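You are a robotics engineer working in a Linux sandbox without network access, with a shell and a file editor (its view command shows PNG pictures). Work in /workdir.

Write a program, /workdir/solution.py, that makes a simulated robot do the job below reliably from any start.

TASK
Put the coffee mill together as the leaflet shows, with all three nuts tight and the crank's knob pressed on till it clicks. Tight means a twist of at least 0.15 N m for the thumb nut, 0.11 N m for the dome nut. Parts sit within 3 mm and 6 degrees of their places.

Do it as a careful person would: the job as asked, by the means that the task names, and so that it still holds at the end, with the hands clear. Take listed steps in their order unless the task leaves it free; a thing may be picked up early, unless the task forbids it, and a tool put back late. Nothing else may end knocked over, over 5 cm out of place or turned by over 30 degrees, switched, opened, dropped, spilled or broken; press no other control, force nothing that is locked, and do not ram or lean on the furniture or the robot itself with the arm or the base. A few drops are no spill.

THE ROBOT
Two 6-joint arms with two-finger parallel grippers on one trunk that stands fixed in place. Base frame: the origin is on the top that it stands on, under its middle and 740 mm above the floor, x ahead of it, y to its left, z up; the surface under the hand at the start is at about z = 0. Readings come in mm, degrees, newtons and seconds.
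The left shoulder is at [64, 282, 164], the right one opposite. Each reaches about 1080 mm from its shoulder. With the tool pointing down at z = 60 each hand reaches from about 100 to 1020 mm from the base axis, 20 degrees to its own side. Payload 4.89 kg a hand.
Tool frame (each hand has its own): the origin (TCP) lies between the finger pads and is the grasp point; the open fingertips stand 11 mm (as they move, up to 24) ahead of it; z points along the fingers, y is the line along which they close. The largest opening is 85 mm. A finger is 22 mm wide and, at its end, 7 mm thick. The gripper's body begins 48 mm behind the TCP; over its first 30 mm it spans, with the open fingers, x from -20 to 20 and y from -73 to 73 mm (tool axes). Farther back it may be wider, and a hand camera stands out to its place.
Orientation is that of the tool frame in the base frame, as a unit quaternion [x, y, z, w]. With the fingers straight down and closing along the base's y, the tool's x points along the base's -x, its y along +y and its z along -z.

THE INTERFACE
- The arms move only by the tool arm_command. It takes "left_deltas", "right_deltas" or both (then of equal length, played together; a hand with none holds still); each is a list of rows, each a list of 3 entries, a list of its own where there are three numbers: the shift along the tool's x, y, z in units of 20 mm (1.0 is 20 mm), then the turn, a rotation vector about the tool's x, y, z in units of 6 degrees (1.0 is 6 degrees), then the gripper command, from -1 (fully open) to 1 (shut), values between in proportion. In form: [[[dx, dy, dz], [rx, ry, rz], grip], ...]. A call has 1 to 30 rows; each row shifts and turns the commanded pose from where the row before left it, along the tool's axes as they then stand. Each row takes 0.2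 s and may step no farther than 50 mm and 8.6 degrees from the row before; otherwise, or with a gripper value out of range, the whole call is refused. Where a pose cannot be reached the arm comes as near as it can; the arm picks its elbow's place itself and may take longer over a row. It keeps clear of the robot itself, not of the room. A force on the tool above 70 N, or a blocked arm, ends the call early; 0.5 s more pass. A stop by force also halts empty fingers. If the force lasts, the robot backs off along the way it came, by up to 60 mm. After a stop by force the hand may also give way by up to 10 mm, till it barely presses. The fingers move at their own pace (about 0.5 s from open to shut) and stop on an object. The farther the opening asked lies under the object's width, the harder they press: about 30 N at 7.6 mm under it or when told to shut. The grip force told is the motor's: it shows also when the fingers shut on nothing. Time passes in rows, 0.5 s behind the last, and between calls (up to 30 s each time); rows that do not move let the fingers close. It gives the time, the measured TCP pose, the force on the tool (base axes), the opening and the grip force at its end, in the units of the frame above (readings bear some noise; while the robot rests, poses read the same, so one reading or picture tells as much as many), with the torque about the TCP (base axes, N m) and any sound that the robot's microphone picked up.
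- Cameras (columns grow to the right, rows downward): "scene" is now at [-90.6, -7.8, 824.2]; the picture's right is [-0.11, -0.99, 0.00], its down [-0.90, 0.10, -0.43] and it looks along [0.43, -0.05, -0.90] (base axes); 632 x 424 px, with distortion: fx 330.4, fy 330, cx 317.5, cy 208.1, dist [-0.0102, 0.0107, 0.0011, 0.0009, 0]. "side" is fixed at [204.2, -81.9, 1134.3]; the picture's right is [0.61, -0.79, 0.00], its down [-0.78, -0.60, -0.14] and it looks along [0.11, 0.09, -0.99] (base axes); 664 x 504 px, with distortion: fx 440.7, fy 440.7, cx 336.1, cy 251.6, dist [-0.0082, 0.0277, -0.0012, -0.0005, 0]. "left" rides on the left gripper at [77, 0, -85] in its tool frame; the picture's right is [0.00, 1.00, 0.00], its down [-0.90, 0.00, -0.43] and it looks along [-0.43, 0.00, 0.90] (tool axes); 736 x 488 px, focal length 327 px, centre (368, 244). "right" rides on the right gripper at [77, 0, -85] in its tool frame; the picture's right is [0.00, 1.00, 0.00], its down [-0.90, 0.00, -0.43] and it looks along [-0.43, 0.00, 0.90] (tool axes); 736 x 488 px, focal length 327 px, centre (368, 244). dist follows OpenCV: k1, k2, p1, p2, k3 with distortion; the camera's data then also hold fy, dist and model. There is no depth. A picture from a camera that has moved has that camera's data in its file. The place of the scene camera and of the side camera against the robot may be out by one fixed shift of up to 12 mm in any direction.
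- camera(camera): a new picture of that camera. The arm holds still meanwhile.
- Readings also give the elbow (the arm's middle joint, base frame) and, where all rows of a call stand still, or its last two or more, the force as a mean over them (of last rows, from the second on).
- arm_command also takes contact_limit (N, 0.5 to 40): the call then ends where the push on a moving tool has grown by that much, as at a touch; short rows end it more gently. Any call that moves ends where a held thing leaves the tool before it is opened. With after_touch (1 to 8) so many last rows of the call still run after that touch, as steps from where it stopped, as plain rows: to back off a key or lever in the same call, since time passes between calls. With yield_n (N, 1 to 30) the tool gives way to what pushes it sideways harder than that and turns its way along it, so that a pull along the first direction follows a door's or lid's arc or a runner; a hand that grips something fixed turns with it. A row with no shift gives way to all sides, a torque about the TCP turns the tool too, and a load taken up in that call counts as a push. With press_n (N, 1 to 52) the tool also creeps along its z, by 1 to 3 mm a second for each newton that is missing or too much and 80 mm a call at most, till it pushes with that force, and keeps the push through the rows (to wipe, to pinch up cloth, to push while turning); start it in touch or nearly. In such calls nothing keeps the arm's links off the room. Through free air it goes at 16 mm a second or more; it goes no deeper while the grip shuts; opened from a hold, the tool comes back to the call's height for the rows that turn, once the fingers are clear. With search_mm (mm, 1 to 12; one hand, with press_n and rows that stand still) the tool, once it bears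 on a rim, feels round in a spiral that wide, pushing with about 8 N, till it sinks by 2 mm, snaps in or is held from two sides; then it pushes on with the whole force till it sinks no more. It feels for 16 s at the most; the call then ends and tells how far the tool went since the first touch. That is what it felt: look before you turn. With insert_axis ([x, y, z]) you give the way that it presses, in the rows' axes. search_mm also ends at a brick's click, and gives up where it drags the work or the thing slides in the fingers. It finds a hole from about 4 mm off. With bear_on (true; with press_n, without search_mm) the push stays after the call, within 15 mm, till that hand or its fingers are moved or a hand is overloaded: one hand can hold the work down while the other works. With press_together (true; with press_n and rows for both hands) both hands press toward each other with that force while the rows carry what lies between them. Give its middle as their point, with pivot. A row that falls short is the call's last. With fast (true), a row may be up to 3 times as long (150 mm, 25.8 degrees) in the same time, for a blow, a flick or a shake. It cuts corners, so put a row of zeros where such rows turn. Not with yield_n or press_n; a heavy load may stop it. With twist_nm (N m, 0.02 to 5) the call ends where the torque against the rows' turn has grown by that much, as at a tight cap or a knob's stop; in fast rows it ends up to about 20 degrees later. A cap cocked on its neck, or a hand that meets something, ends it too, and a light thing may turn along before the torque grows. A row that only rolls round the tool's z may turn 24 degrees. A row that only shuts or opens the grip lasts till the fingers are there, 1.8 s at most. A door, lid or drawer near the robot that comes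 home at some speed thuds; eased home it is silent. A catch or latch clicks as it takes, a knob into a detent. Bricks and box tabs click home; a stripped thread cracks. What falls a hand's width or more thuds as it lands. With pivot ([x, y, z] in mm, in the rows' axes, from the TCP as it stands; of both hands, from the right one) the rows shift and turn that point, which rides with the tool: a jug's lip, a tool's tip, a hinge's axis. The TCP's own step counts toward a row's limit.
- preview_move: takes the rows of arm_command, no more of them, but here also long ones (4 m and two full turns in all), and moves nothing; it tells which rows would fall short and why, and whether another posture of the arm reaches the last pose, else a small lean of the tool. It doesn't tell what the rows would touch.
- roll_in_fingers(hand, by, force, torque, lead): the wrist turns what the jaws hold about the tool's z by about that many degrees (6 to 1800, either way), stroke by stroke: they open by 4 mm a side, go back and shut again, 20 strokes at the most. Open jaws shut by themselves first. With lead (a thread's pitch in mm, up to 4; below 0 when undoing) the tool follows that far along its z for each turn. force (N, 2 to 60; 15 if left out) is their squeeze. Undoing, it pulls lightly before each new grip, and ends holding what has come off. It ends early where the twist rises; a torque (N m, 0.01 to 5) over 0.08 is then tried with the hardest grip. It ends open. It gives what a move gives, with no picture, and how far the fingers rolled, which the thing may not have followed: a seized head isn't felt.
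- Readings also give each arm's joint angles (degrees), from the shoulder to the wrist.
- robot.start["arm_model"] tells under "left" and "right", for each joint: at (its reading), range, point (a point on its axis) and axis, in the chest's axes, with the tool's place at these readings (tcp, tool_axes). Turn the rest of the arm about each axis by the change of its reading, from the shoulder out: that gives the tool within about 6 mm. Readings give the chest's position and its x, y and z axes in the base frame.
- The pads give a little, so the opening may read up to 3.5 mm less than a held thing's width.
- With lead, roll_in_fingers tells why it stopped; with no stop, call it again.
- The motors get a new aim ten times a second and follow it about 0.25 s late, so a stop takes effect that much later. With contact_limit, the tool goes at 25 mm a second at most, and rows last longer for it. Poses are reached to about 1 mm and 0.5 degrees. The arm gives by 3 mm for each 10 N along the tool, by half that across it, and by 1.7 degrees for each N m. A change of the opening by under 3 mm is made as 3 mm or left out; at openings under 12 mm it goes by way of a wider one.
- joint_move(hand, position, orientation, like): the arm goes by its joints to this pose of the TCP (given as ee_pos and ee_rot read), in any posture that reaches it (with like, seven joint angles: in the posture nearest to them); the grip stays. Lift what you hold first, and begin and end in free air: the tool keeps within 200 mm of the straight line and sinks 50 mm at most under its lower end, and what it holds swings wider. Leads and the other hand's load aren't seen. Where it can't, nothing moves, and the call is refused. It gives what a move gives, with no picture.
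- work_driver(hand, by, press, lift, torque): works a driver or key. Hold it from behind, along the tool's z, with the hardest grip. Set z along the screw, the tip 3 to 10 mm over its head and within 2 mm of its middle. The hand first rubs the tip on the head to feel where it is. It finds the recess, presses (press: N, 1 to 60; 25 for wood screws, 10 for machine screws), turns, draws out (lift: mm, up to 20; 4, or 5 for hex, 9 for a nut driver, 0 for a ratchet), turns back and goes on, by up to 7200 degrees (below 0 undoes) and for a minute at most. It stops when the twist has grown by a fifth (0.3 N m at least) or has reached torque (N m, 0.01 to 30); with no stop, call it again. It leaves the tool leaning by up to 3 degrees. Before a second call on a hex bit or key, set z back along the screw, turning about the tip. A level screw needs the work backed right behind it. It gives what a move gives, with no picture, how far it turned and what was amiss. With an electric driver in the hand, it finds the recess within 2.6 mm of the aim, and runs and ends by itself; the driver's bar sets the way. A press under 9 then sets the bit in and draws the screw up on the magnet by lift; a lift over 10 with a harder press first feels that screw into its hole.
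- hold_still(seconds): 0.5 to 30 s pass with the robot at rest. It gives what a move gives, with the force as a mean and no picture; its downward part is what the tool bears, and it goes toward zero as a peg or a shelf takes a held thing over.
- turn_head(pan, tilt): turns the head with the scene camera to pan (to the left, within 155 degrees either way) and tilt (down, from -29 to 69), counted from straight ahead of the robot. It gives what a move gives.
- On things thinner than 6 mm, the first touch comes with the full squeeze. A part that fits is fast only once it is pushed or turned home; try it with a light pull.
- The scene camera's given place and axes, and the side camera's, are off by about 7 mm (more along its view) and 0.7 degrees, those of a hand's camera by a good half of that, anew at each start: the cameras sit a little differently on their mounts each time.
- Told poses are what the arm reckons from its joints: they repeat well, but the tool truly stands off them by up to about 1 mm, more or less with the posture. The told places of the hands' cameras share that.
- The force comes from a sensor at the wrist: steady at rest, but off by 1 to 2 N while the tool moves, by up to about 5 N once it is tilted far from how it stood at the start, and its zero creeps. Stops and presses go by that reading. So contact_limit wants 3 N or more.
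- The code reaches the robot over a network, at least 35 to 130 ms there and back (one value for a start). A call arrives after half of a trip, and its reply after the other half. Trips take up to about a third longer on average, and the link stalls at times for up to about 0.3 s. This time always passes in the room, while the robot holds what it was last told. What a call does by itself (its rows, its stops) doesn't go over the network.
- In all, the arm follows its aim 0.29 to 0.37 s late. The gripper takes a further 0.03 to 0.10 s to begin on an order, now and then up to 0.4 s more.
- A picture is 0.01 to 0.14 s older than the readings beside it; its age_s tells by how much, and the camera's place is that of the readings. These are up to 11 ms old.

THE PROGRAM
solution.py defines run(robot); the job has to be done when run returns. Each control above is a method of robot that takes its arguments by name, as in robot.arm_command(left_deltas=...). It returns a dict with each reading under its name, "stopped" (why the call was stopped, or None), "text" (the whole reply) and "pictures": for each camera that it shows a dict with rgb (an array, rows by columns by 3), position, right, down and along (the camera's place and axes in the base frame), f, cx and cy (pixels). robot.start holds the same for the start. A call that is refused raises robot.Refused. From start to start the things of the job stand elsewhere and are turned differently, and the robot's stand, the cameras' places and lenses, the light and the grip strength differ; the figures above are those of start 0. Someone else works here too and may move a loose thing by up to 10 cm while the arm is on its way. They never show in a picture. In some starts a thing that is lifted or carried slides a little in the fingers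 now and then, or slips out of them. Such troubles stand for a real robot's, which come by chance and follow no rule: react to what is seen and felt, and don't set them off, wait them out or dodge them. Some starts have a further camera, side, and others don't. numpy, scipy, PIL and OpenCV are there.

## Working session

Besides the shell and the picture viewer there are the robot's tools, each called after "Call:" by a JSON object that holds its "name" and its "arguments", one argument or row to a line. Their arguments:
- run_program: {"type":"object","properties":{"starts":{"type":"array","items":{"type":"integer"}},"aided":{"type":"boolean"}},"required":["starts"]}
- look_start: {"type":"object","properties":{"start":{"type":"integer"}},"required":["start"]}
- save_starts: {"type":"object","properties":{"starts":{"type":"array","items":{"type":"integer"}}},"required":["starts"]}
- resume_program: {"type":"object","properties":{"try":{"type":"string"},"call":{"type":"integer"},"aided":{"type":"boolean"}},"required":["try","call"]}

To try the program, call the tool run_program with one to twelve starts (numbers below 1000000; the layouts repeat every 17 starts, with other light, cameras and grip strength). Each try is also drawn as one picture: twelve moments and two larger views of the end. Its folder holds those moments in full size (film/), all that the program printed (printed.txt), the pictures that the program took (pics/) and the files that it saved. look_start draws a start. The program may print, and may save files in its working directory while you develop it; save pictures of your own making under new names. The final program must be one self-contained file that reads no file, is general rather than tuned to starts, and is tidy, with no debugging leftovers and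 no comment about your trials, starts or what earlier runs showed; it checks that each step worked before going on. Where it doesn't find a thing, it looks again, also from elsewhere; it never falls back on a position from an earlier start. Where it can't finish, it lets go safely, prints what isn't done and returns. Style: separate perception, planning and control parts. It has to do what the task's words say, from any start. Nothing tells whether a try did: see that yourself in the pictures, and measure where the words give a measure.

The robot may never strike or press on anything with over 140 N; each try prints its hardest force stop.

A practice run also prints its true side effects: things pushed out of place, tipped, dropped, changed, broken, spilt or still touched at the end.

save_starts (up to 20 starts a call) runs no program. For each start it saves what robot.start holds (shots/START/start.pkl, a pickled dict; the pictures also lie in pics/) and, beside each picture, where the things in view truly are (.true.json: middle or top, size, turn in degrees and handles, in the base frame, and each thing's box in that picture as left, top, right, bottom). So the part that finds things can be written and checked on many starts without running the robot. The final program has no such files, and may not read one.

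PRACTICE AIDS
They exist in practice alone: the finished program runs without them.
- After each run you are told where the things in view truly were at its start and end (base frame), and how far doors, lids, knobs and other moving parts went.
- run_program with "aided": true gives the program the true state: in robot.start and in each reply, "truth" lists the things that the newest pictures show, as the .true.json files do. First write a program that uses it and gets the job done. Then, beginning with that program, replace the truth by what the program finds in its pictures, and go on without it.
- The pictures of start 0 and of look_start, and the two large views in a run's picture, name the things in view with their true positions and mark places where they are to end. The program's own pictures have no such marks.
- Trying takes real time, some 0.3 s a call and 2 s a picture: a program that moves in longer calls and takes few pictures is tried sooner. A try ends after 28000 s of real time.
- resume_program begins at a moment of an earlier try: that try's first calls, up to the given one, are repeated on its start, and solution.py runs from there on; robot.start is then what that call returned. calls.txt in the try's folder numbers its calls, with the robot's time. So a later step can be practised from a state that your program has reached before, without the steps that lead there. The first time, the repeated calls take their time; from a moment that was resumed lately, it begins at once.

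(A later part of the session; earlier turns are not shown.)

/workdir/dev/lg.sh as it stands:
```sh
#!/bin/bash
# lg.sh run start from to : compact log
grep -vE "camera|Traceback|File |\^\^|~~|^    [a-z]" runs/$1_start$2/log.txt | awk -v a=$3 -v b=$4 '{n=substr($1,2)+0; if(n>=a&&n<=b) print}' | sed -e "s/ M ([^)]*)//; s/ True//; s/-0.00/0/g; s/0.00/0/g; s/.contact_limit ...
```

```bash
cd /workdir; cat src/00_head.py src/40_planning.py
```

```text
"""Assembles the coffee mill, step by step as its leaflet shows.

The file has five sections: geometry (poses and solids), the mill's parts (shapes
and grasps), perception (finding and measuring things in pictures), planning
(reach, clearance, choice of grasps) and control (arm commands and the assembly
steps).  Lengths are in mm, angles in degrees, forces in N; poses are 4 x 4
matrices in the robot's base frame.
"""
import contextlib
import copy
import functools
import itertools
import typing

import cv2
import numpy as np
from scipy import ndimage
from scipy.optimize import least_squares
from scipy.spatial.transform import Rotation

HANDS = ("left", "right")


class StepFailed(Exception):
    """A step did not work out; the message says what was seen or felt."""


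# =============================================================================
# Geometry
# =============================================================================


def shift(x=0.0, y=0.0, z=0.0):
    pose = np.eye(4)
    pose[:3, 3] = x, y, z
    return pose


def turn(axis, degrees):
    c, s = np.cos(np.radians(degrees)), np.sin(np.radians(degrees))
    i, j = {"x": (1, 2), "y": (2, 0), "z": (0, 1)}[axis]
    pose = np.eye(4)
    pose[i, i], pose[i, j], pose[j, i], pose[j, j] = c, -s, s, c
    return pose


def twist(values):
    """Pose from a shift (3 values) and a rotation vector in degrees (3 values)."""
    pose = shift(*values[:3])
    pose[:3, :3] = cv2.Rodrigues(np.radians(np.asarray(values[3:], float)))[0]
    return pose


def untwist(pose):
    return np.r_[pose[:3, 3], Rotation.from_matrix(pose[:3, :3]).as_rotvec(degrees=True)]


def inverse(pose):
    back = np.eye(4)
    back[:3, :3] = pose[:3, :3].T
    back[:3, 3] = -pose[:3, :3].T @ pose[:3, 3]
    return back


def apply(pose, points):
    return np.asarray(points, float) @ pose[:3, :3].T + pose[:3, 3]


def flat_pose(x, y, yaw=0.0, z=0.0):
    return shift(x, y, z) @ turn("z", yaw)


def yaw_of(pose):
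    return np.degrees(np.arctan2(pose[1, 0], pose[0, 0]))


def wrap(degrees, period=360.0):
    return (degrees + period / 2) % period - period / 2


def unit(vector):
    return vector / np.maximum(np.linalg.norm(vector, axis=-1, keepdims=True), 1e-9)


def tool_pose(point, yaw=0.0, lean=0.0):
    """Fingers down at `point`; the camera faces along `yaw`, and `lean` tips the fingers that way."""
    return shift(*point) @ turn("z", yaw) @ turn("y", 180.0 - lean)


def tool_yaw(pose):
    return np.degrees(np.arctan2(-pose[0, 1], pose[1, 1]))


def raised(pose, height):
    return shift(z=height) @ pose


def between(start, end, step=40.0, swing=8.0):
    """Poses along the straight way from `start` (left out) to `end`."""
    travel = end[:3, 3] - start[:3, 3]
    spin = untwist(inverse(start) @ end)[3:]
    count = int(max(1, np.ceil(np.linalg.norm(travel) / step), np.ceil(np.linalg.norm(spin) / swing)))
    return [shift(*(travel * k / count)) @ start @ twist(np.r_[0, 0, 0, spin * k / count])
            for k in range(1, count + 1)]


# =============================================================================
# Planning
# =============================================================================


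class Kinematics:
    """Closed-form kinematics of one arm, elbow up and wrist down."""
    UPPER, FORE, OFFSET, WRIST, TOOL = 425.0, 392.0, 134.0, 100.0, 242.0
    LIMITS = np.array([[-165, 165], [-90, 107], [10, 156], [-60, 265], [22, 158], [-170, 170]], float)

    def __init__(self, start, hand):
        self.side = -1.0 if hand == "left" else 1.0
        self.shoulder = np.add(start["arm_model"][hand]["point"][0], start["chest position"])

    def solve(self, pose):
        """Joint angles for a tool pose, or None where it is out of reach or well beyond the limits."""
        x_axis, z_axis = pose[:3, 0], pose[:3, 2]
        wrist = pose[:3, 3] - self.TOOL * z_axis - self.shoulder
        radius = np.hypot(wrist[0], wrist[1])
        if radius < self.OFFSET + 40:
            return None
        heading = np.arctan2(wrist[1], wrist[0]) - np.arcsin(self.side * self.OFFSET / radius)
        ahead = np.array([np.cos(heading), np.sin(heading), 0.0])
        across = np.array([-ahead[1], ahead[0], 0.0])
        roll = np.arcsin(np.clip(-self.side * z_axis @ across, -1, 1))
        pitch = np.arctan2(-z_axis @ ahead, -z_axis[2])
        link = np.cos(pitch) * ahead - [0, 0, np.sin(pitch)]
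        out, up = (wrist - self.WRIST * link) @ ahead, (wrist - self.WRIST * link)[2]
        bend = (out ** 2 + up ** 2 - self.UPPER ** 2 - self.FORE ** 2) / (2 * self.UPPER * self.FORE)
        if abs(bend) > 1:
            return None
        elbow = np.arccos(bend)
        lift = np.arctan2(out, up) - np.arctan2(self.FORE * np.sin(elbow), self.UPPER + self.FORE * bend)
        spin = np.arctan2(link @ pose[:3, 1], -link @ x_axis)
        nod = lift + elbow - pitch
        joints = np.degrees([self.side * heading, lift, elbow, nod, np.pi / 2 + roll, self.side * spin])
        return joints if self.play(joints) > -8 else None

    def play(self, joints):
        """How far the joint that is nearest to its limit stays inside it."""
        return min((joints - self.LIMITS[:, 0]).min(), (self.LIMITS[:, 1] - joints).min())

    def frames(self, joints):
        """Frames at the shoulder, the elbow, the three joints of the wrist and the tool."""
        base, lift, elbow, nod, roll, spin = joints
        shoulder = shift(*self.shoulder) @ turn("z", self.side * base)
        fore = shoulder @ turn("y", lift) @ shift(z=self.UPPER) @ turn("y", elbow)
        first = fore @ shift(z=self.FORE) @ turn("y", -nod)
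        second = first @ shift(y=self.side * self.OFFSET)
        third = second @ shift(x=self.WRIST) @ turn("x", self.side * (90 - roll)) @ turn("y", 180)
        return shoulder, fore, first, second, third, third @ turn("z", self.side * spin) @ shift(z=self.TOOL)

    def links(self, joints):
        """The arm as capsules, one row each: two ends and a radius.  Rows 0 to 2 are base, shoulder and upper arm."""
        frames = self.frames(joints)
        shoulder, elbow, first, second, third = (frame[:3, 3] for frame in frames[:5])
        out = self.side * frames[0][:3, 1]
        hand = apply(frames[5], [(0, 0, -262), (0, 0, -170), (0, 0, -170), (0, 0, -100), (0, -50, -65), (0, 50, -65),
                                 (0, -47, -40), (0, -47, 3), (0, 47, -40), (0, 47, 3), (-44, 0, -105), (80, 0, -98)])
        ends = np.vstack([shoulder * [1, 1, 0], shoulder, shoulder, shoulder + 150 * out,
                          shoulder + 138 * out, elbow + 138 * out, elbow + 150 * out, elbow,
                          elbow, first, first, second, second, third, hand])
        return np.c_[ends.reshape(-1, 6), [65, 62, 48, 62, 40, 42, 42, 40, 40, 24, 12, 12, 22]]


def capsule_gap(these, those):
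    """The narrowest gap between two sets of capsules."""
    points, radii = beads(these)
    offsets, runs = points[:, None] - those[:, :3], those[:, 3:6] - those[:, :3]
    along = np.clip((offsets * runs).sum(-1) / (runs * runs).sum(-1), 0, 1)
    return (np.linalg.norm(offsets - along[..., None] * runs, axis=-1) - radii[:, None] - those[:, 6]).min()


class Room:
    """How high whatever stands on the table reaches, cell by cell; a hand is clear where it stays above that.

    `shunned` are tool poses at which a grasp has failed before.
    """
    CHART = Chart(1.5, (-150, -720), (780, 720))
    BOOM = np.array([[-5.0, 0, 108, -100, 0, 825, 0]])
    MAST = np.array([[0, 0, 0, 0, 0, 20, 48], [-45, 0, 80, 45, 0, 80, 36], [*BOOM[0, :6], 30]])

    def __init__(self, fixed, things, depth, shunned=()):
        self.heights, self.depth, self.shunned, self.grown = fixed.copy(), depth, shunned, {}
        for thing in things:
            points = apply(thing.pose, thing.kind.solid.skin)
            np.maximum.at(self.heights, self.CHART.cells(points), points[:, 2].astype(np.float32))

    @classmethod
    def round_robot(cls, heights):
        """Guessed heights of what stands about, with the robot's mast put in and room left under its shoulders."""
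        x, y = np.moveaxis(cls.CHART.places, -1, 0)
        mast = np.maximum(48 * (np.hypot(x, y) < 52), 108 * ((np.abs(x) < 74) & (np.abs(y) < 29)))
        ceiling = np.where(np.hypot(x - 60, np.abs(y) - 420) < 222, 90, TALL)
        return np.maximum(np.minimum(heights, ceiling), mast).astype(np.float32)

    def sinks(self, points, margin):
        """How deep each point lies in things that are grown sideways by `margin`."""
        if margin not in self.grown:
            size = 2 * int(round(margin / self.CHART.cell)) + 1
            self.grown[margin] = cv2.dilate(self.heights, cv2.getStructuringElement(cv2.MORPH_ELLIPSE, (size, size)))
        return self.grown[margin][self.CHART.cells(points)] - points[..., 2]

    def crowding(self, tools, gap):
        """For each tool pose a cost that grows as the hand nears something; infinite where it would touch."""
        tools = np.asarray(tools, np.float32)
        points = Gripper.skin(round(gap)) @ tools[:, :3, :3].transpose(0, 2, 1) + tools[:, None, :3, 3]
        cost = sum(np.minimum((self.sinks(points - [0, 0, drop], wide) > 0).sum(axis=1) ** 0.5 / 12, 1.5) * weight
                   for wide, drop, weight in ((8, 0, 1.0), (20, 0, 0.5)))
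        misses = np.linalg.norm(tools[:, None] - np.reshape(self.shunned, (-1, 4, 4)), axis=2)
        failures = ((misses[..., 3] < 14) & (misses[..., :3].max(axis=2) < 0.6)).sum(axis=1)
        touches = (self.sinks(points, 3).max(axis=1) > -0.6) | (points[..., 0].max(axis=1) > self.depth)
        return np.where(touches | (failures > 2), np.inf, cost + 4.0 * failures)


class Reach:
    """Judges the poses of one arm while the other, given by its links, stands still."""

    def __init__(self, kinematics, other, room):
        self.kinematics, self.other, self.room = kinematics, other, room

    def strain(self, joints):
        """A cost that grows as the arm nears the robot, the room or its limits; infinite where it cannot go."""
        if joints is None or self.kinematics.play(joints) < 0:
            return np.inf
        links = self.kinematics.links(joints)
        wrist, radii = beads(links[4:8])
        if (wrist[:, 0] + radii).max() > self.room.depth or self.room.sinks(wrist - [0, 0, 55], 45).max() > 0:
            return np.inf
        shoulder = np.linspace(links[1, :3], links[1, :3] + 1.13 * (links[1, 3:6] - links[1, :3]), 6)
        if self.room.sinks(shoulder - [0, 0, 66], 45).max() > 0:
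            return np.inf
        gap = min(capsule_gap(links[2:], self.other) - 8, capsule_gap(links[5:], links[:3]),
                  capsule_gap(links[3:], Room.BOOM) - 5)
        if gap < 24:
            return np.inf
        return 3 * max(0.0, 1 - (gap - 24) / 30) + max(0.0, 1 - self.kinematics.play(joints) / 12)

    def effort(self, tools):
        """The greatest strain over poses that lie near one another, and the joints at the first."""
        first, worst = self.kinematics.solve(tools[0]), 0.0
        for tool in tools:
            joints = self.kinematics.solve(tool)
            worst = max(worst, self.strain(joints))
            if worst == np.inf or np.abs(joints - first).max() > 90:
                return np.inf, None
        return worst, first

    def stretch(self, tools):
        """How many of these poses the arm can run through from the first on, and the greatest strain on the way."""
        worst, last = 0.0, self.kinematics.solve(tools[0])
        for count, tool in enumerate(tools):
            joints = self.kinematics.solve(tool)
            if self.strain(joints) == np.inf or np.abs(joints - last).max() > 30:
                return count, worst
            worst, last = max(worst, self.strain(joints)), joints
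        return len(tools), worst

    def passable(self, joints, skin, leeway=0.0):
        """Whether the arm, with the points `skin` riding on its tool, has a wide berth in each of these postures.

        Within `leeway` degrees of the first of them it may be cramped.
        """
        for posture in joints:
            points = apply(self.kinematics.frames(posture)[5], skin)
            if self.room.sinks(points, 20).max() > -14 or points[:, 0].max() > self.room.depth:
                return False
            if np.abs(posture - joints[0]).max() >= leeway and self.strain(posture) == np.inf:
                return False
        return True

    def route(self, start, end, skin):
        """Legs from `start` to `end`: straight up, across by the joints, straight down."""
        side, leeway = -self.kinematics.side, 15.0 * (self.strain(self.kinematics.solve(start)) == np.inf)
        places = [(x, side * y, 300) for x, y in ((400, 150), (380, 300), (300, 60), (340, 420))]
        inward = [[shift(*(place - pose[:3, 3])) @ pose for pose in (start, end)] for place in places]
        detours = ([[]] + [[pose] for pair in inward for pose in pair] + inward
                   + [[tool_pose(place, yaw)] for place in places for yaw in (0, 90, -90)])
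        for detour, lift in itertools.product(detours, (0, 40)):
            for height in np.arange(min(start[2, 3], end[2, 3]) + lift, 441, 20):
                stops = [raised(pose, max(lift, height - pose[2, 3])) for pose in [start] + detour + [end]]
                corners = [self.kinematics.solve(pose) for pose in stops]
                if any(corner is None for corner in corners):
                    continue
                joints = np.vstack([np.linspace(a, b, 2 + int(np.abs(b - a).max() / 3))
                                    for a, b in zip(corners, corners[1:])])
                if all(self.passable(some, skin, leeway) for some in (joints[[0, -1, len(joints) // 2]], joints)):
                    return [between(start, stops[0], 48), self.sweep(corners), between(stops[-1], end, 48)]
        return None

    def sweep(self, corners):
        """Tool poses, one row apart, on the way through these postures."""
        fine = [self.kinematics.frames(joints)[5] for a, b in zip(corners, corners[1:])
                for joints in np.linspace(a, b, 2 + int(np.abs(b - a).max() * 1.5))]
        poses = [fine[0]]
        for pose, following in zip(fine[1:], fine[2:]):
            step = inverse(poses[-1]) @ following
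            if np.linalg.norm(step[:3, 3]) > 47 or np.trace(step) - 2 < 2 * np.cos(np.radians(8.2)):
                poses.append(pose)
        return poses[1:] + [fine[-1]]


class Stop:
    """Places to take a part from or to put it, as (pose, cost) pairs, and how the arms can hold it there.

    `way` are shifts in the base frame that the hand has to be able to make from there.
    """

    def __init__(self, places, room, reaches, way=((0, 0, 70),)):
        self.places, self.room, self.reaches = sorted(places, key=lambda place: place[1]), room, reaches
        self.way, self.known = [shift(*step) for step in ((0, 0, 0),) + tuple(way)], {}

    def holds(self, grasp):
        """For each arm that can, the ways to use this grasp here, as (cost, joints, pose of the part)."""
        if grasp not in self.known:
            found = self.known[grasp] = {}
            places = [(pose, cost) for pose, cost in self.places if grasp.suits(pose)][:120]
            costs = self.room.crowding([pose @ grasp.tool for pose, _ in places], grasp.opening) if places else []
            for cost, k in sorted((a + places[k][1], k) for k, a in enumerate(costs) if a < np.inf):
                for arm, reach in self.reaches.items():
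                    if len(found.get(arm, ())) < 24:
                        strain, joints = reach.effort([step @ places[k][0] @ grasp.tool for step in self.way])
                        if strain < np.inf:
                            found.setdefault(arm, []).append((cost + strain, joints, places[k][0]))
        return self.known[grasp]


class Transfer(typing.NamedTuple):
    """A planned pick and place: the arm, its grasp, the part's pose when taken and when set down."""
    cost: float
    arm: object
    grasp: Grasp
    source: np.ndarray
    goal: np.ndarray


def cheapest_transfer(source, target, grasps):
    """The best way from one Stop to another with one of the grasps; None if there is none."""
    best = None
    for grasp in grasps:
        if best is not None and grasp.cost > best.cost - 1.0:
            break
        for arm, picks in source.holds(grasp).items():
            places = target.holds(grasp).get(arm, ())
            for (first, taking, start), (second, setting, goal) in itertools.product(picks, places):
                travel = np.abs(taking - arm.joints).max() + np.abs(setting - taking).max()
                cost = grasp.cost + first + second + travel / 200 + 0.3 * arm.parked
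                if best is None or cost < best.cost:
                    best = Transfer(cost, arm, grasp, start, goal)
    return best


class Errand:
    """Plans the moves of one part while all else stands still.

    `room` holds all else; `spare` also holds the places that are kept free; `near` is where it is wanted.
    """

    def __init__(self, thing, room, spare, reaches, near):
        self.thing, self.kind, self.room, self.spare, self.reaches, self.near = (
            thing, thing.kind, room, spare, reaches, near)
        self.here = self.stop([(thing.pose, 0.0)])

    def stop(self, places, reaches=None):
        return Stop([(pose @ spin, cost) for pose, cost in places for spin in self.kind.spins_in(pose)],
                    self.room, reaches or self.reaches)

    def onward(self, pose, target, grasps):
        """The best transfer to `target` with the part lying in this pose."""
        return cheapest_transfer(self.stop([(pose, 0.0)], target.reaches), target, grasps)

    def within_reach(self):
        return any(self.here.holds(grasp) for grasp in self.kind.grasps)

    def free_spots(self, rest):
        """Places, best first, where the part can lie in pose `rest` with room all round and in easy reach."""
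        solid, spots = self.kind.solid, []
        outline = apply(rest, solid.skin[::len(solid.skin) // 150]) * [1, 1, 0]
        yaws = np.arange(0, self.kind.period or 360, 30) if self.kind.shows_turn(rest) else [0]
        for x, y, yaw in itertools.product(np.arange(230, self.room.depth - 110, 25), np.arange(-450, 451, 25), yaws):
            pose = flat_pose(x, y, yaw) @ shift(*-outline.mean(axis=0))
            points, place = apply(pose, outline), pose[:2, 3]
            if np.hypot(x - 60, abs(y) - 420) > 285 and self.spare.sinks(points, 20).max() <= 0:
                crowded = sum((self.spare.sinks(points, margin) > 0).mean() ** 0.3 for margin in (32, 45))
                travel = np.linalg.norm(place - self.thing.pose[:2, 3]) + np.linalg.norm(place - self.near)
                spots.append((pose @ rest, crowded + travel / 500 + abs(x - 340) / 300, (x, y, yaw)))
        chosen = []
        for pose, cost, (x, y, yaw) in sorted(spots, key=lambda spot: spot[1]):
            if all(yaw != other[2] or np.hypot(x - other[0], y - other[1]) > 55 for other in chosen):
                chosen.append((x, y, yaw))
                yield pose, cost

    def aside(self):
        """A transfer to any free spot."""
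        for rest in self.kind.rests_toward(self.thing.pose):
            spots = self.stop(itertools.islice(self.free_spots(rest), 60))
            plan = cheapest_transfer(self.here, spots, self.kind.grasps)
            if plan is not None:
                return plan
        return None

    def relay(self, target, grasps):
        """A transfer to a spot from which the part can go on to `target`, at once or by further spots."""
        for rest in self.kind.rests_toward(self.thing.pose):
            onward = ((pose, cost, self.onward(pose, target, grasps))
                      for pose, cost in itertools.islice(self.free_spots(rest), 150))
            spots = ((pose, cost + 0.7 * plan.cost) for pose, cost, plan in onward if plan is not None)
            count = 4 + 60 // len(self.kind.spins_in(rest))
            target, grasps = self.stop(itertools.islice(spots, count)), self.kind.grasps
            plan = cheapest_transfer(self.here, target, grasps)
            if plan is not None:
                return plan
        return None

    def free_lanes(self, outline):
        """Bearings and lengths, best first, of pushes along the table that leave more room round this outline."""
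        lanes = []
        for bearing, length in itertools.product(range(0, 360, 15), (60, 90, 120)):
            swept = outline + np.linspace(0.1, 1, 10)[:, None, None] * turn("z", bearing)[:3, 0] * length
            x, y, _ = swept[-1].mean(axis=0)
            if self.room.sinks(swept, 3).max() <= 0 and 150 < x < self.room.depth - 80 and abs(y) < 450:
                crowded = sum((self.room.sinks(swept[-1], margin) > 0).mean() ** 0.3 for margin in (20, 32, 45, 60))
                lanes.append((crowded + length / 200, bearing, length))
        return [lane[1:] for lane in sorted(lanes)]

    def shove(self):
        """A push with the back of a shut finger, as the arm and the tool's first and last pose; None if none fits."""
        outline = apply(self.thing.pose, self.kind.solid.skin[::7]) * [1, 1, 0]
        whole = Room(self.room.heights, [self.thing], self.room.depth)
        for bearing, length in self.free_lanes(outline):
            lane = flat_pose(*outline.mean(axis=0)[:2], bearing)
            rear = apply(inverse(lane), outline)[:, 0].min()
            for lean, back, yaw in itertools.product((0, 15, -15, 30, -30, 45, -45), (18, 26, 40, 60), (90, -90)):
                tools = [lane @ tool_pose((x, 0, 3 + abs(lean) / 5), yaw, lean) @ shift(z=-Gripper.tip(0))
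                         for x in np.linspace(rear - back, rear + length - 10, 6)]
                if whole.crowding(tools[:1], 0)[0] < np.inf and self.room.crowding(tools, 0).max() < np.inf:
                    for arm, reach in self.reaches.items():
                        if reach.effort(tools + [raised(tools[0], 70), raised(tools[-1], 70)])[0] < 3:
                            return arm, tools[0], tools[-1]
        return None


def footprint(low, high, step=10.0):
    """Points all over a rectangle on the table."""
    axes = [np.linspace(a, b, 2 + int((b - a) / step)) for a, b in zip(low[:2], high[:2])]
    return np.stack(np.meshgrid(*axes, [0.0]), -1).reshape(-1, 3)


def stands(case, loose, room):
    """Poses for the case with a lane for the drawer before it, best first, each with the parts that are in the way."""
    under = footprint((-66, -66), (66, 66))
    lane = footprint((-56, -205), (56, -66))
    rooms = [Room(np.zeros_like(room.heights), [thing], room.depth) for thing in loose]
    grid = itertools.product(np.arange(260, room.depth - 200, 20), np.arange(-100, 101, 20), np.arange(0, 360, 15))
    poses = np.array([case.footing] + [flat_pose(*place) for place in grid])
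    under, lane = (points @ poses[:, :3, :3].transpose(0, 2, 1) + poses[:, None, :3, 3] for points in (under, lane))
    costs = np.hypot(poses[:, 0, 3] - 330, poses[:, 1, 3]) / 200
    costs[1:] += 1.2 + np.abs([wrap(yaw_of(pose) - yaw_of(poses[0])) for pose in poses[1:]]) / 500
    costs[(room.sinks(under, 20).max(axis=1) > 0) | (room.sinks(lane, 20).max(axis=1) > 0)] = np.inf
    blocked = []
    for thing, alone in zip(loose, rooms):
        covered = alone.sinks(under, 20).max(axis=1) > 0
        covered[0] = False
        in_lane = alone.sinks(lane, 45 if alone.heights.max() > 60 else 14).max(axis=1) > 0
        blocked.append(covered | (in_lane & (thing.kind is not DRAWER)))
    costs += np.sum(blocked, axis=0)
    for k in np.argsort(costs)[:np.isfinite(costs).sum()]:
        yield poses[k], [thing for thing, flags in zip(loose, blocked) if flags[k]]
```

```bash
cd /workdir; grep -n "no clear way\|closed to\|nudge" runs/024_start52/log.txt | cut -c1-200 | head -30; cat dev/exp9.py; cat dev/monte.py
```

```text
228:[157 420s] TROUBLE the left arm has no clear way to [ 278. -397.   77.]
234:[159 426s] TROUBLE the left arm has no clear way to [ 278. -397.   77.]
269:[184 479s] TROUBLE the dome nut is not as it seemed: the fingers closed to 0.0 mm on it
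358:[245 620s] TROUBLE the dome nut is not as it seemed: the fingers closed to 24.0 mm on it

STUCK=set()
_wr=Errand.within_reach; _as=Errand.aside; _nudge=Workshop.nudge; _shove=Errand.shove
Errand.within_reach=lambda e: e.thing not in STUCK and _wr(e)
Errand.aside=lambda e: None if e.thing in STUCK else _as(e)
def _sh(e):
    p=_shove(e); log('SHOVE',e.kind.name,fmt(e.thing.pose[:3,3],0),p and (fmt(p[1][:3,3],0),fmt(p[2][:3,3],0),round(np.degrees(np.arccos(-p[1][2,2]))))); return p
def _nu(s,t): _nudge(s,t); STUCK.discard(t)
Errand.shove=_sh; Workshop.nudge=_nu
def _only(s):
    def beside(kind):
        t=s.one(kind); e=s.errand(t); case=s.one(CASE)
        if kind is not KNOB:
            for gap in (8,13,18):
                r=66+kind.solid.high[0]+gap
                goals=[(flat_pose(*apply(case.pose,p)[:2]),0.0) for p in ((r,10,0),(-r,10,0),(0,r,0))]
                plan=cheapest_transfer(e.here,e.stop(goals),kind.grasps)
                if plan: s.carry(t,plan); break
        STUCK.add(t)
    out=[("find the parts", s.explore), ("put in the drawer", s.fit_drawer)]
    for k in (BUSH,KNOB,DOME_NUT,CRANK):
        if k is CRANK: out.append(('x x crank',lambda:STUCK.add(s.one(CRANK))))
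        else: out.append(('x x beside',functools.partial(beside,k)))
        out.append(('x x aside',lambda k=k:s.move_aside(s.one(k))))
    return out
Assembly.ONLY=staticmethod(_only)
# random moves and drops on the kinematic stand-in: looks for planning dead ends
import sys,io
__name__='m'
src=open('/workdir/dev/fake.py').read().replace("/workdir/solution.py","/tmp/devbuild.py").replace("Overview.find=find; Workshop.spot=spot;","install(r,rng,find,true);").replace("default_rng(st)","default_rng(SEED)")
exec(src)
P=float(os.environ.get('P',1))
def free_pose(shop,thing,make,rng):
    room=shop.room(shop.group(thing))
    for _ in range(200):
        pose=make(); pts=apply(pose,thing.kind.solid.skin[::7])*[1,1,0]
        if pts[:,0].min()>20 and pts[:,0].max()<min(shop.depth,600) and np.abs(pts[:,1]).max()<520 and room.sinks(pts,3).max()<=0 and np.hypot(pts[:,0]-60,np.abs(pts[:,1])-420).min()>(215 if thing.kind in(CASE,SHAFT) else 90): return pose
def step(rng):
    a=rng.uniform(0,6.283); return rng.uniform(20,100)*np.array([np.cos(a),np.sin(a)])
_travel=Workshop.travel
def install(r,rng,find0,true):
    def find(o,kind,known,rest,fitted=(),misses=()):
        if len(Dev.shop.things)<13: return find0(o,kind,known,rest)
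        t=next(t for t in Dev.shop.things if t.kind is kind and t not in known and (t.astray or getattr(t,'truth',None) is not None))
        p=getattr(t,'truth',None); t.truth=None; return t.pose if p is None else p
    def spot(s,t,p,within=0,without=()):
        if len(s.things)==13 and getattr(t,'truth',None) is None and not any(s.load(a) and s.load(a).kind is CASE for a in s.arms):
            if rng.random()<P*(0.06 if within==12 else 0.006 if t.kind is CASE and within!=14 and not(len(s.group(t))>11 and not any(a.parked for a in s.arms)) else 0):
                t.truth=free_pose(s,t,lambda:shift(*step(rng))@shift(*t.pose[:2,3])@turn('z',rng.uniform(-15,15))@shift(*-t.pose[:2,3])@t.pose,rng)
                if t.truth is not None: log('MOVED',t.kind.name,fmt(t.truth[:3,3],0))
        return getattr(t,'truth',None) is None
    def travel(s,arm,pose,*a,**k):
        t=s.load(arm)
        if t and t.kind is not CASE and rng.random()<P*0.06:
            def make():
                at=arm.aim[:2,3]+rng.random()*(pose-arm.aim)[:2,3]+rng.normal(0,35,2); rest=t.kind.rests[rng.integers(len(t.kind.rests))]
                return flat_pose(*at,rng.uniform(0,360))@rest
            p=free_pose(s,t,make,rng)
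            if p is not None:
                w=r.width[arm.hand]; r.width[arm.hand]=0
                try: _travel(s,arm,pose,*a,**k)
                except Lost: t.truth=p; log('DROPPED',t.kind.name,fmt(p[:3,3],0),'up %.2f'%p[2,2]); raise
                except NoWay: r.width[arm.hand]=w; raise
        return _travel(s,arm,pose,*a,**k)
    Overview.find=find; Workshop.spot=spot; Workshop.travel=travel
_shove=Errand.shove; _nudge=Workshop.nudge
def shove(e):
    log('LANES',e.free_lanes(apply(e.thing.pose, e.kind.solid.skin[::7]) * [1, 1, 0])[:12]); t0=time.time(); p=Dev.plan=_shove(e); log('SHOVE',e.kind.name,p and (fmt(p[1][:3,3],0),fmt(p[2][:3,3],0),round(np.degrees(np.arccos(-p[1][2,2])))),'%.1fs'%(time.time()-t0)); return p
def nudge(s,t):
    _nudge(s,t)
    if Dev.plan: d=(Dev.plan[2]-Dev.plan[1])[:3,3]; t.truth=shift(*(d-12*unit(d)))@t.pose
Errand.shove=shove; Workshop.nudge=nudge
D='/tmp/mc'; os.makedirs(D,exist_ok=True)
for SEED in (map(int,sys.argv[2:]) if sys.argv[1]=='only' else range(int(sys.argv[1]),int(sys.argv[2]),int(sys.argv[3]) if sys.argv[3:] else 1)):
    os.makedirs(f'{D}/{SEED}',exist_ok=True); os.chdir(f'{D}/{SEED}'); open('log.txt','w')
    out=io.StringIO()
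    with contextlib.redirect_stdout(out): fake_run(SEED%17)
    txt=out.getvalue(); open('printed.txt','w').write(txt)
    if os.path.exists('events.pkl') and 'put together' in txt: os.remove('events.pkl')
    last=[l for l in txt.split('\n') if 'Stopped' in l]
    print(SEED,SEED%17,'ok' if not last else last[0].split('Stopped')[1].split(';')[0],'retries',txt.count('Trying'),txt.split()[-1],flush=True)
```

```bash
cd /workdir; dev/lg.sh 024 52 150 250 170
```

```text
[150 401s] r 12  pos (421.6 -458.8 378.2) F (-0.6 0.6 -0.3) gap 85.2
[151 408s] l 30  pos (307.5 -367.0 139.8) F (0.2 0.6 0.3) gap 85.2
[152 410s] l 6  pos (275.3 -396.3 74.7) F (0.4 0.7 0.6) gap 85.2
[154 415s] l 19  pos (275.4 -396.2 74.5) F (0.4 0.2 0.3) gap 85.2
[156 420s] l 15  pos (335.3 -73.3 249.7) F (0.3 0.0 -0.2) gap 85.2
[157 420s]     spot case change (-0.50 0.44 -0.08 0 0 0.42) at (336.7 -72.0 -0.6) sup 0.83/1.00
[157 420s] TAKE knob left cost 4.5 lean 90 touch 18.0 yaw -132>-60 from (291 -409 11) to (422 -315 11) cpu 120
[157 420s] TROUBLE the left arm has no clear way to [ 278. -397.   77.]
[157 420s] RECOVER
[158 426s] l 7  pos (335.3 -73.3 249.7) F (0.0 -0.2 0.1) gap 85.2
[159 426s]     spot case change (0 0 0.01 0 0 0) at (336.6 -72.0 -0.6) sup 0.83/1.00
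[159 426s] TAKE knob left cost 5.1 lean 90 touch 18.0 yaw 48>-60 from (291 -409 11) to (338 -360 11) cpu 124
[159 426s] TROUBLE the left arm has no clear way to [ 278. -397.   77.]
[159 426s] RECOVER
[160 433s] l 7  pos (335.3 -73.3 249.7) F (0.1 0.0 0.1) gap 85.2
[161 433s]     spot case change (0.03 0.03 0.01 0 0 0) at (336.7 -72.0 -0.6) sup 0.83/1.00
[161 433s] TAKE knob right cost 6.2 lean 110 touch 9.5 yaw -42>-30 from (291 -409 11) to (372 -385 11) cpu 128
[162 439s] l 21  pos (418.1 459.2 379.6) F (0.4 0.0 -0.1) gap 85.2
[163 443s] r 14  pos (287.5 -403.3 75.3) F (-0.3 -2.4 0.8) gap 50.4
[164 443s]     spot knob change (0.17 0.54 0.04 0 0 -0.05) at (291.6 -408.4 11.2) sup 0.66/1.00
[165 446s] r 11 {cl: 8.0} pos (285.9 -403.0 30.1) F (-0.6 -2.2 0.8) gap 50.4
[166 448s] r 1  pos (285.9 -403.1 30.1) F (-0.7 -2.1 0.8) gap 31.2
[167 448s]     gauge_gripped knob None change (-0.34 0.06 -0.20 0 0 0) at (291.6 -408.1 11.6) sup 0.67/0.94
[168 450s] r 8  pos (366.3 -379.3 52.3) F (-1.3 -1.8 0.4) gap 31.2
[169 450s]     gauge_carried knob 0.2 change (-0.17 -0.06 0.01 0 -0.01 0) at (373.1 -383.3 33.9) sup 0.68/0.99 0.68/0.98 0.68/0.98
[170 452s] r 7 {cl: 4.0} pos (365.7 -380.8 29.9) F (-1.0 -1.9 1.1) gap 31.2 | ROW 7 : touch
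[171 453s] r 1  pos (365.6 -380.8 29.9) F (-1.4 -1.5 0.6) gap 50.0
[172 455s] r 1  pos (365.5 -380.7 69.9) F (-0.9 -2.0 0.0) gap 50.0
[173 457s] r 8  pos (354.3 -374.3 75.2) F (0.1 0.0 -0.4) gap 84.8
[175 462s] r 21  pos (354.3 -374.5 74.9) F (0.1 0.0 -0.3) gap 84.8
[176 462s] CHECKPOINT aside
[176 462s] TAKE dome nut right cost 3.6 lean 12 touch 7.3 yaw 30>-0 from (219 -198 -0) to (423 -83 0) cpu 131
[177 465s] r 2  pos (354.2 -374.9 166.5) F (0.1 -0.1 -0.9) gap 84.8
[178 472s] r 30  pos (223.2 -195.9 67.8) F (-0.5 0.2 -0.4) gap 43.6
[179 473s] r 1  pos (223.2 -196.0 67.8) F (-0.8 0.0 -0.4) gap 43.6
[180 473s]     spot dome nut change (7.08 1.08 0 0 0 0) at (226.4 -197.2 -0.0) sup 0.45/1.00
[181 475s] r 10 {cl: 8.0} pos (230.4 -195.0 26.0) F (-1.1 0.2 -0.1) gap 43.6
[182 477s] r 1  pos (230.4 -195.0 26.1) F (-1.1 0.0 -0.2) gap 0.0
[183 478s] r 1  pos (230.4 -195.0 26.0) F (-1.0 0.2 -0.3) gap 43.2
[184 479s] r 3  pos (230.2 -195.3 67.4) F (-0.8 0.6 -0.7) gap 43.2
[184 479s] TROUBLE the dome nut is not as it seemed: the fingers closed to 0.0 mm on it
[184 479s] RECOVER
[185 483s] r 11  pos (176.1 -257.7 230.9) F (-1.4 1.6 -1.1) gap 84.8
[187 486s] r 9  pos (286.3 -198.1 230.2) F (-2.1 1.6 -0.8) gap 84.8
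[189 489s] r 9  pos (175.7 -137.9 230.9) F (-1.1 0.9 -0.8) gap 84.8
[190 489s]     spot case change (0.91 -0.24 -0.19 0 0 -0.33) at (337.6 -72.3 -0.8) sup 0.64/0.68
[190 489s]     spot setting wheel change (0.37 -0.42 -0.06 0 0 0) at (207.8 -305.4 -0.2) sup 0.87/1.00
[190 489s]     spot burr shaft change (0.08 -0.70 0 0 0 0) at (328.6 -273.3 0.0) sup 0.63/1.00
[190 489s]     FIND dome nut (169 -166 -0) yaw 0 up 1.0 (0.80) next 0.29 25
[191 494s] r 13  pos (168.0 -165.9 75.8) F (0.0 0.2 -0.1) gap 84.8
[193 500s] r 22  pos (167.8 -165.6 75.4) F (0.0 -0.1 -0.1) gap 84.8
[195 505s] r 12  pos (337.0 -72.6 250.1) F (-0.3 -0.1 -0.3) gap 84.8
[196 505s]     spot case change (-0.32 -0.01 -0.10 0 0 -0.04) at (337.3 -72.3 -0.9) sup 0.70/1.00
[196 505s] TAKE dome nut right cost 3.2 lean 12 touch 7.3 yaw 60>-15 from (168 -165 0) to (423 -84 0) cpu 137
[197 510s] r 12  pos (170.1 -161.1 67.4) F (-0.9 0.5 -0.6) gap 43.6
[198 510s]     spot dome nut change (-3.49 -0.21 -0.01 0 0 0) at (164.8 -165.2 0.1) sup 0.65/1.00
[199 512s] r 9 {cl: 8.0} pos (167.4 -160.7 26.3) F (-0.9 0.8 -0.2) gap 43.6
[200 513s] r 1  pos (167.4 -160.7 26.4) F (-1.1 0.5 -0.1) gap 24.8
[201 513s]     gauge_gripped dome nut None change (-1.00 0.09 -0.21 0 0 0) at (165.1 -163.8 0.7) sup 0.58/0.62
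[202 519s] r 22  pos (425.6 -85.1 51.3) F (-0.6 -0.4 -0.1) gap 24.8
[203 519s]     gauge_carried dome nut 0.0 change (0 0 0 0 0 0) at (421.5 -83.7 25.5) sup 0.09/0.96 0.08/1.00 0.09/1.00
[204 521s] r 7 {cl: 4.0} pos (427.3 -85.2 26.5) F (-0.5 -0.3 0.8) gap 24.8 | ROW 7 : touch
[205 522s] r 1  pos (427.3 -85.2 26.4) F (-0.7 -0.4 0.0) gap 43.6
[205 522s] CHECKPOINT beside
[205 522s] TROUBLE the dome nut lies where no hand can get at it
[205 522s] RECOVER
[206 524s] r 3  pos (426.3 -85.5 126.5) F (-0.4 -0.3 -0.4) gap 43.6
[207 527s] r 11  pos (371.9 -145.1 230.2) F (0.3 -1.5 0.6) gap 85.2
[209 530s] r 9  pos (482.0 -84.9 230.2) F (-0.1 -2.0 0.6) gap 85.2
[211 533s] r 9  pos (372.2 -24.6 229.8) F (-0.1 -2.0 0.6) gap 85.2
[212 533s]     spot case change (-0.24 0.40 0.15 0 0 0.06) at (337.0 -71.9 -0.8) sup 0.75/1.00
[212 533s]     spot bush change (-0.76 0.82 0 0 0 0) at (405.1 -224.3 -0.1) sup 0.88/1.00
[212 533s]     FIND dome nut (430 -81 -0) yaw 0 up 1.0 (0.41) next 0.39 125
[213 542s] r 11  pos (429.1 -81.5 160.0) F (-0.4 0.2 -0.2) gap 85.2
[215 547s] r 22  pos (429.0 -81.4 160.3) F (-0.2 0.4 -0.5) gap 85.2
[217 552s] r 10  pos (336.2 -73.4 250.2) F (0.0 0.3 -0.6) gap 85.2
[218 552s]     spot case change (0.43 -0.47 -0.24 0 0 -0.11) at (337.5 -72.3 -1.0) sup 0.76/1.00
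[218 552s] SHOVE dome nut (437 -85 15) ('(427 -114 29)', '(460 9 29)', 15)
[219 557s] r 16  pos (418.4 -461.1 379.3) F (0.3 0.5 -0.1) gap 85.2
[220 563s] l 23  pos (424.8 -115.7 99.2) F (0.5 -0.3 1.0) gap 0.0
[221 563s]     spot dome nut change (-0.97 -0.88 0 0 0 -1.31) at (436.0 -85.4 15.2) sup 0.55/1.00
[222 567s] l 15 {cl: 6.0} pos (426.1 -114.3 29.4) F (0.2 -0.5 1.1) gap 0.0
[223 573s] l 26 {cl: 8.0} pos (459.5 8.8 29.1) F (0.3 -0.5 1.2) gap 0.0
[224 574s] l 3  pos (458.8 9.1 99.3) F (0.2 -0.5 0.5) gap 0.0
[224 574s] TROUBLE the dome nut lies where no hand can get at it
[224 574s] RECOVER
[225 578s] l 11  pos (383.2 -147.1 230.6) F (0.3 -0.9 0.9) gap 85.2
[227 582s] l 14  pos (493.7 -87.6 230.7) F (-1.6 -2.0 0.8) gap 85.2
[229 585s] l 9  pos (383.2 -27.5 229.8) F (-1.1 -1.6 1.0) gap 85.2
[230 586s] hold r 0 {'seconds': 0.7} pos (418.5 -461.1 379.3) F (0.2 0.4 0.0) gap 85.2
[231 588s] l 7  pos (385.9 -25.3 230.0) F (-0.8 -1.6 0.9) gap 85.2
[232 588s]     spot case change (-1.47 -0.23 0.62 0 0 0.45) at (336.0 -72.6 -0.4) sup 0.72/1.00
[232 588s]     spot bush change (-0.14 -0.12 -0.03 0 0 0) at (404.9 -224.4 -0.1) sup 0.88/1.00
[232 588s]     FIND dome nut (426 -15 -0) yaw -0 up 1.0 (0.59) next 0.33 54
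[233 598s] l 30  pos (425.5 -14.9 175.4) F (-0.5 0.2 0.2) gap 85.2
[234 600s] l 5  pos (425.7 -14.9 75.4) F (-0.1 0.2 0.5) gap 85.2
[236 603s] l 9  pos (425.6 -14.9 75.4) F (0.3 0.3 0.6) gap 85.2
[238 609s] l 11  pos (336.5 -72.2 250.6) F (0.3 -0.1 0.1) gap 85.2
[239 609s]     spot case change (-0.07 -0.08 -0.43 0 0 -0.14) at (335.9 -72.6 -0.8) sup 0.69/1.00
[239 609s] TAKE dome nut left cost 5.5 lean 90 touch 8.0 yaw 169>-150 from (425 -19 13) to (334 68 13) cpu 157
[240 613s] l 11  pos (432.1 -10.2 72.9) F (0.1 -0.3 0.9) gap 38.0
[241 613s]     spot dome nut change (-0.52 -1.34 0 0 0 -11.17) at (424.3 -20.3 12.6) sup 0.54/1.00
[242 616s] l 10 {cl: 8.0} pos (432.6 -13.5 32.3) F (0.5 -0.1 1.1) gap 38.0
[243 617s] l 1  pos (432.6 -13.5 32.7) F (0.1 -0.3 2.2) gap 24.0
[244 618s] l 1  pos (432.6 -13.5 32.6) F (0.4 0.2 1.1) gap 38.0
[245 620s] l 3  pos (432.3 -13.3 73.1) F (0.5 -0.4 0.6) gap 38.0
[245 620s] TROUBLE the dome nut is not as it seemed: the fingers closed to 24.0 mm on it
[245 620s] RECOVER
[246 621s] l 2  pos (432.1 -13.2 133.2) F (0.4 -0.4 0.0) gap 38.0
[247 624s] l 10  pos (374.3 -79.9 230.4) F (-0.6 0.9 -1.0) gap 85.2
[249 626s] l 9  pos (484.5 -20.1 229.9) F (-0.8 0.5 -0.6) gap 85.2
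```

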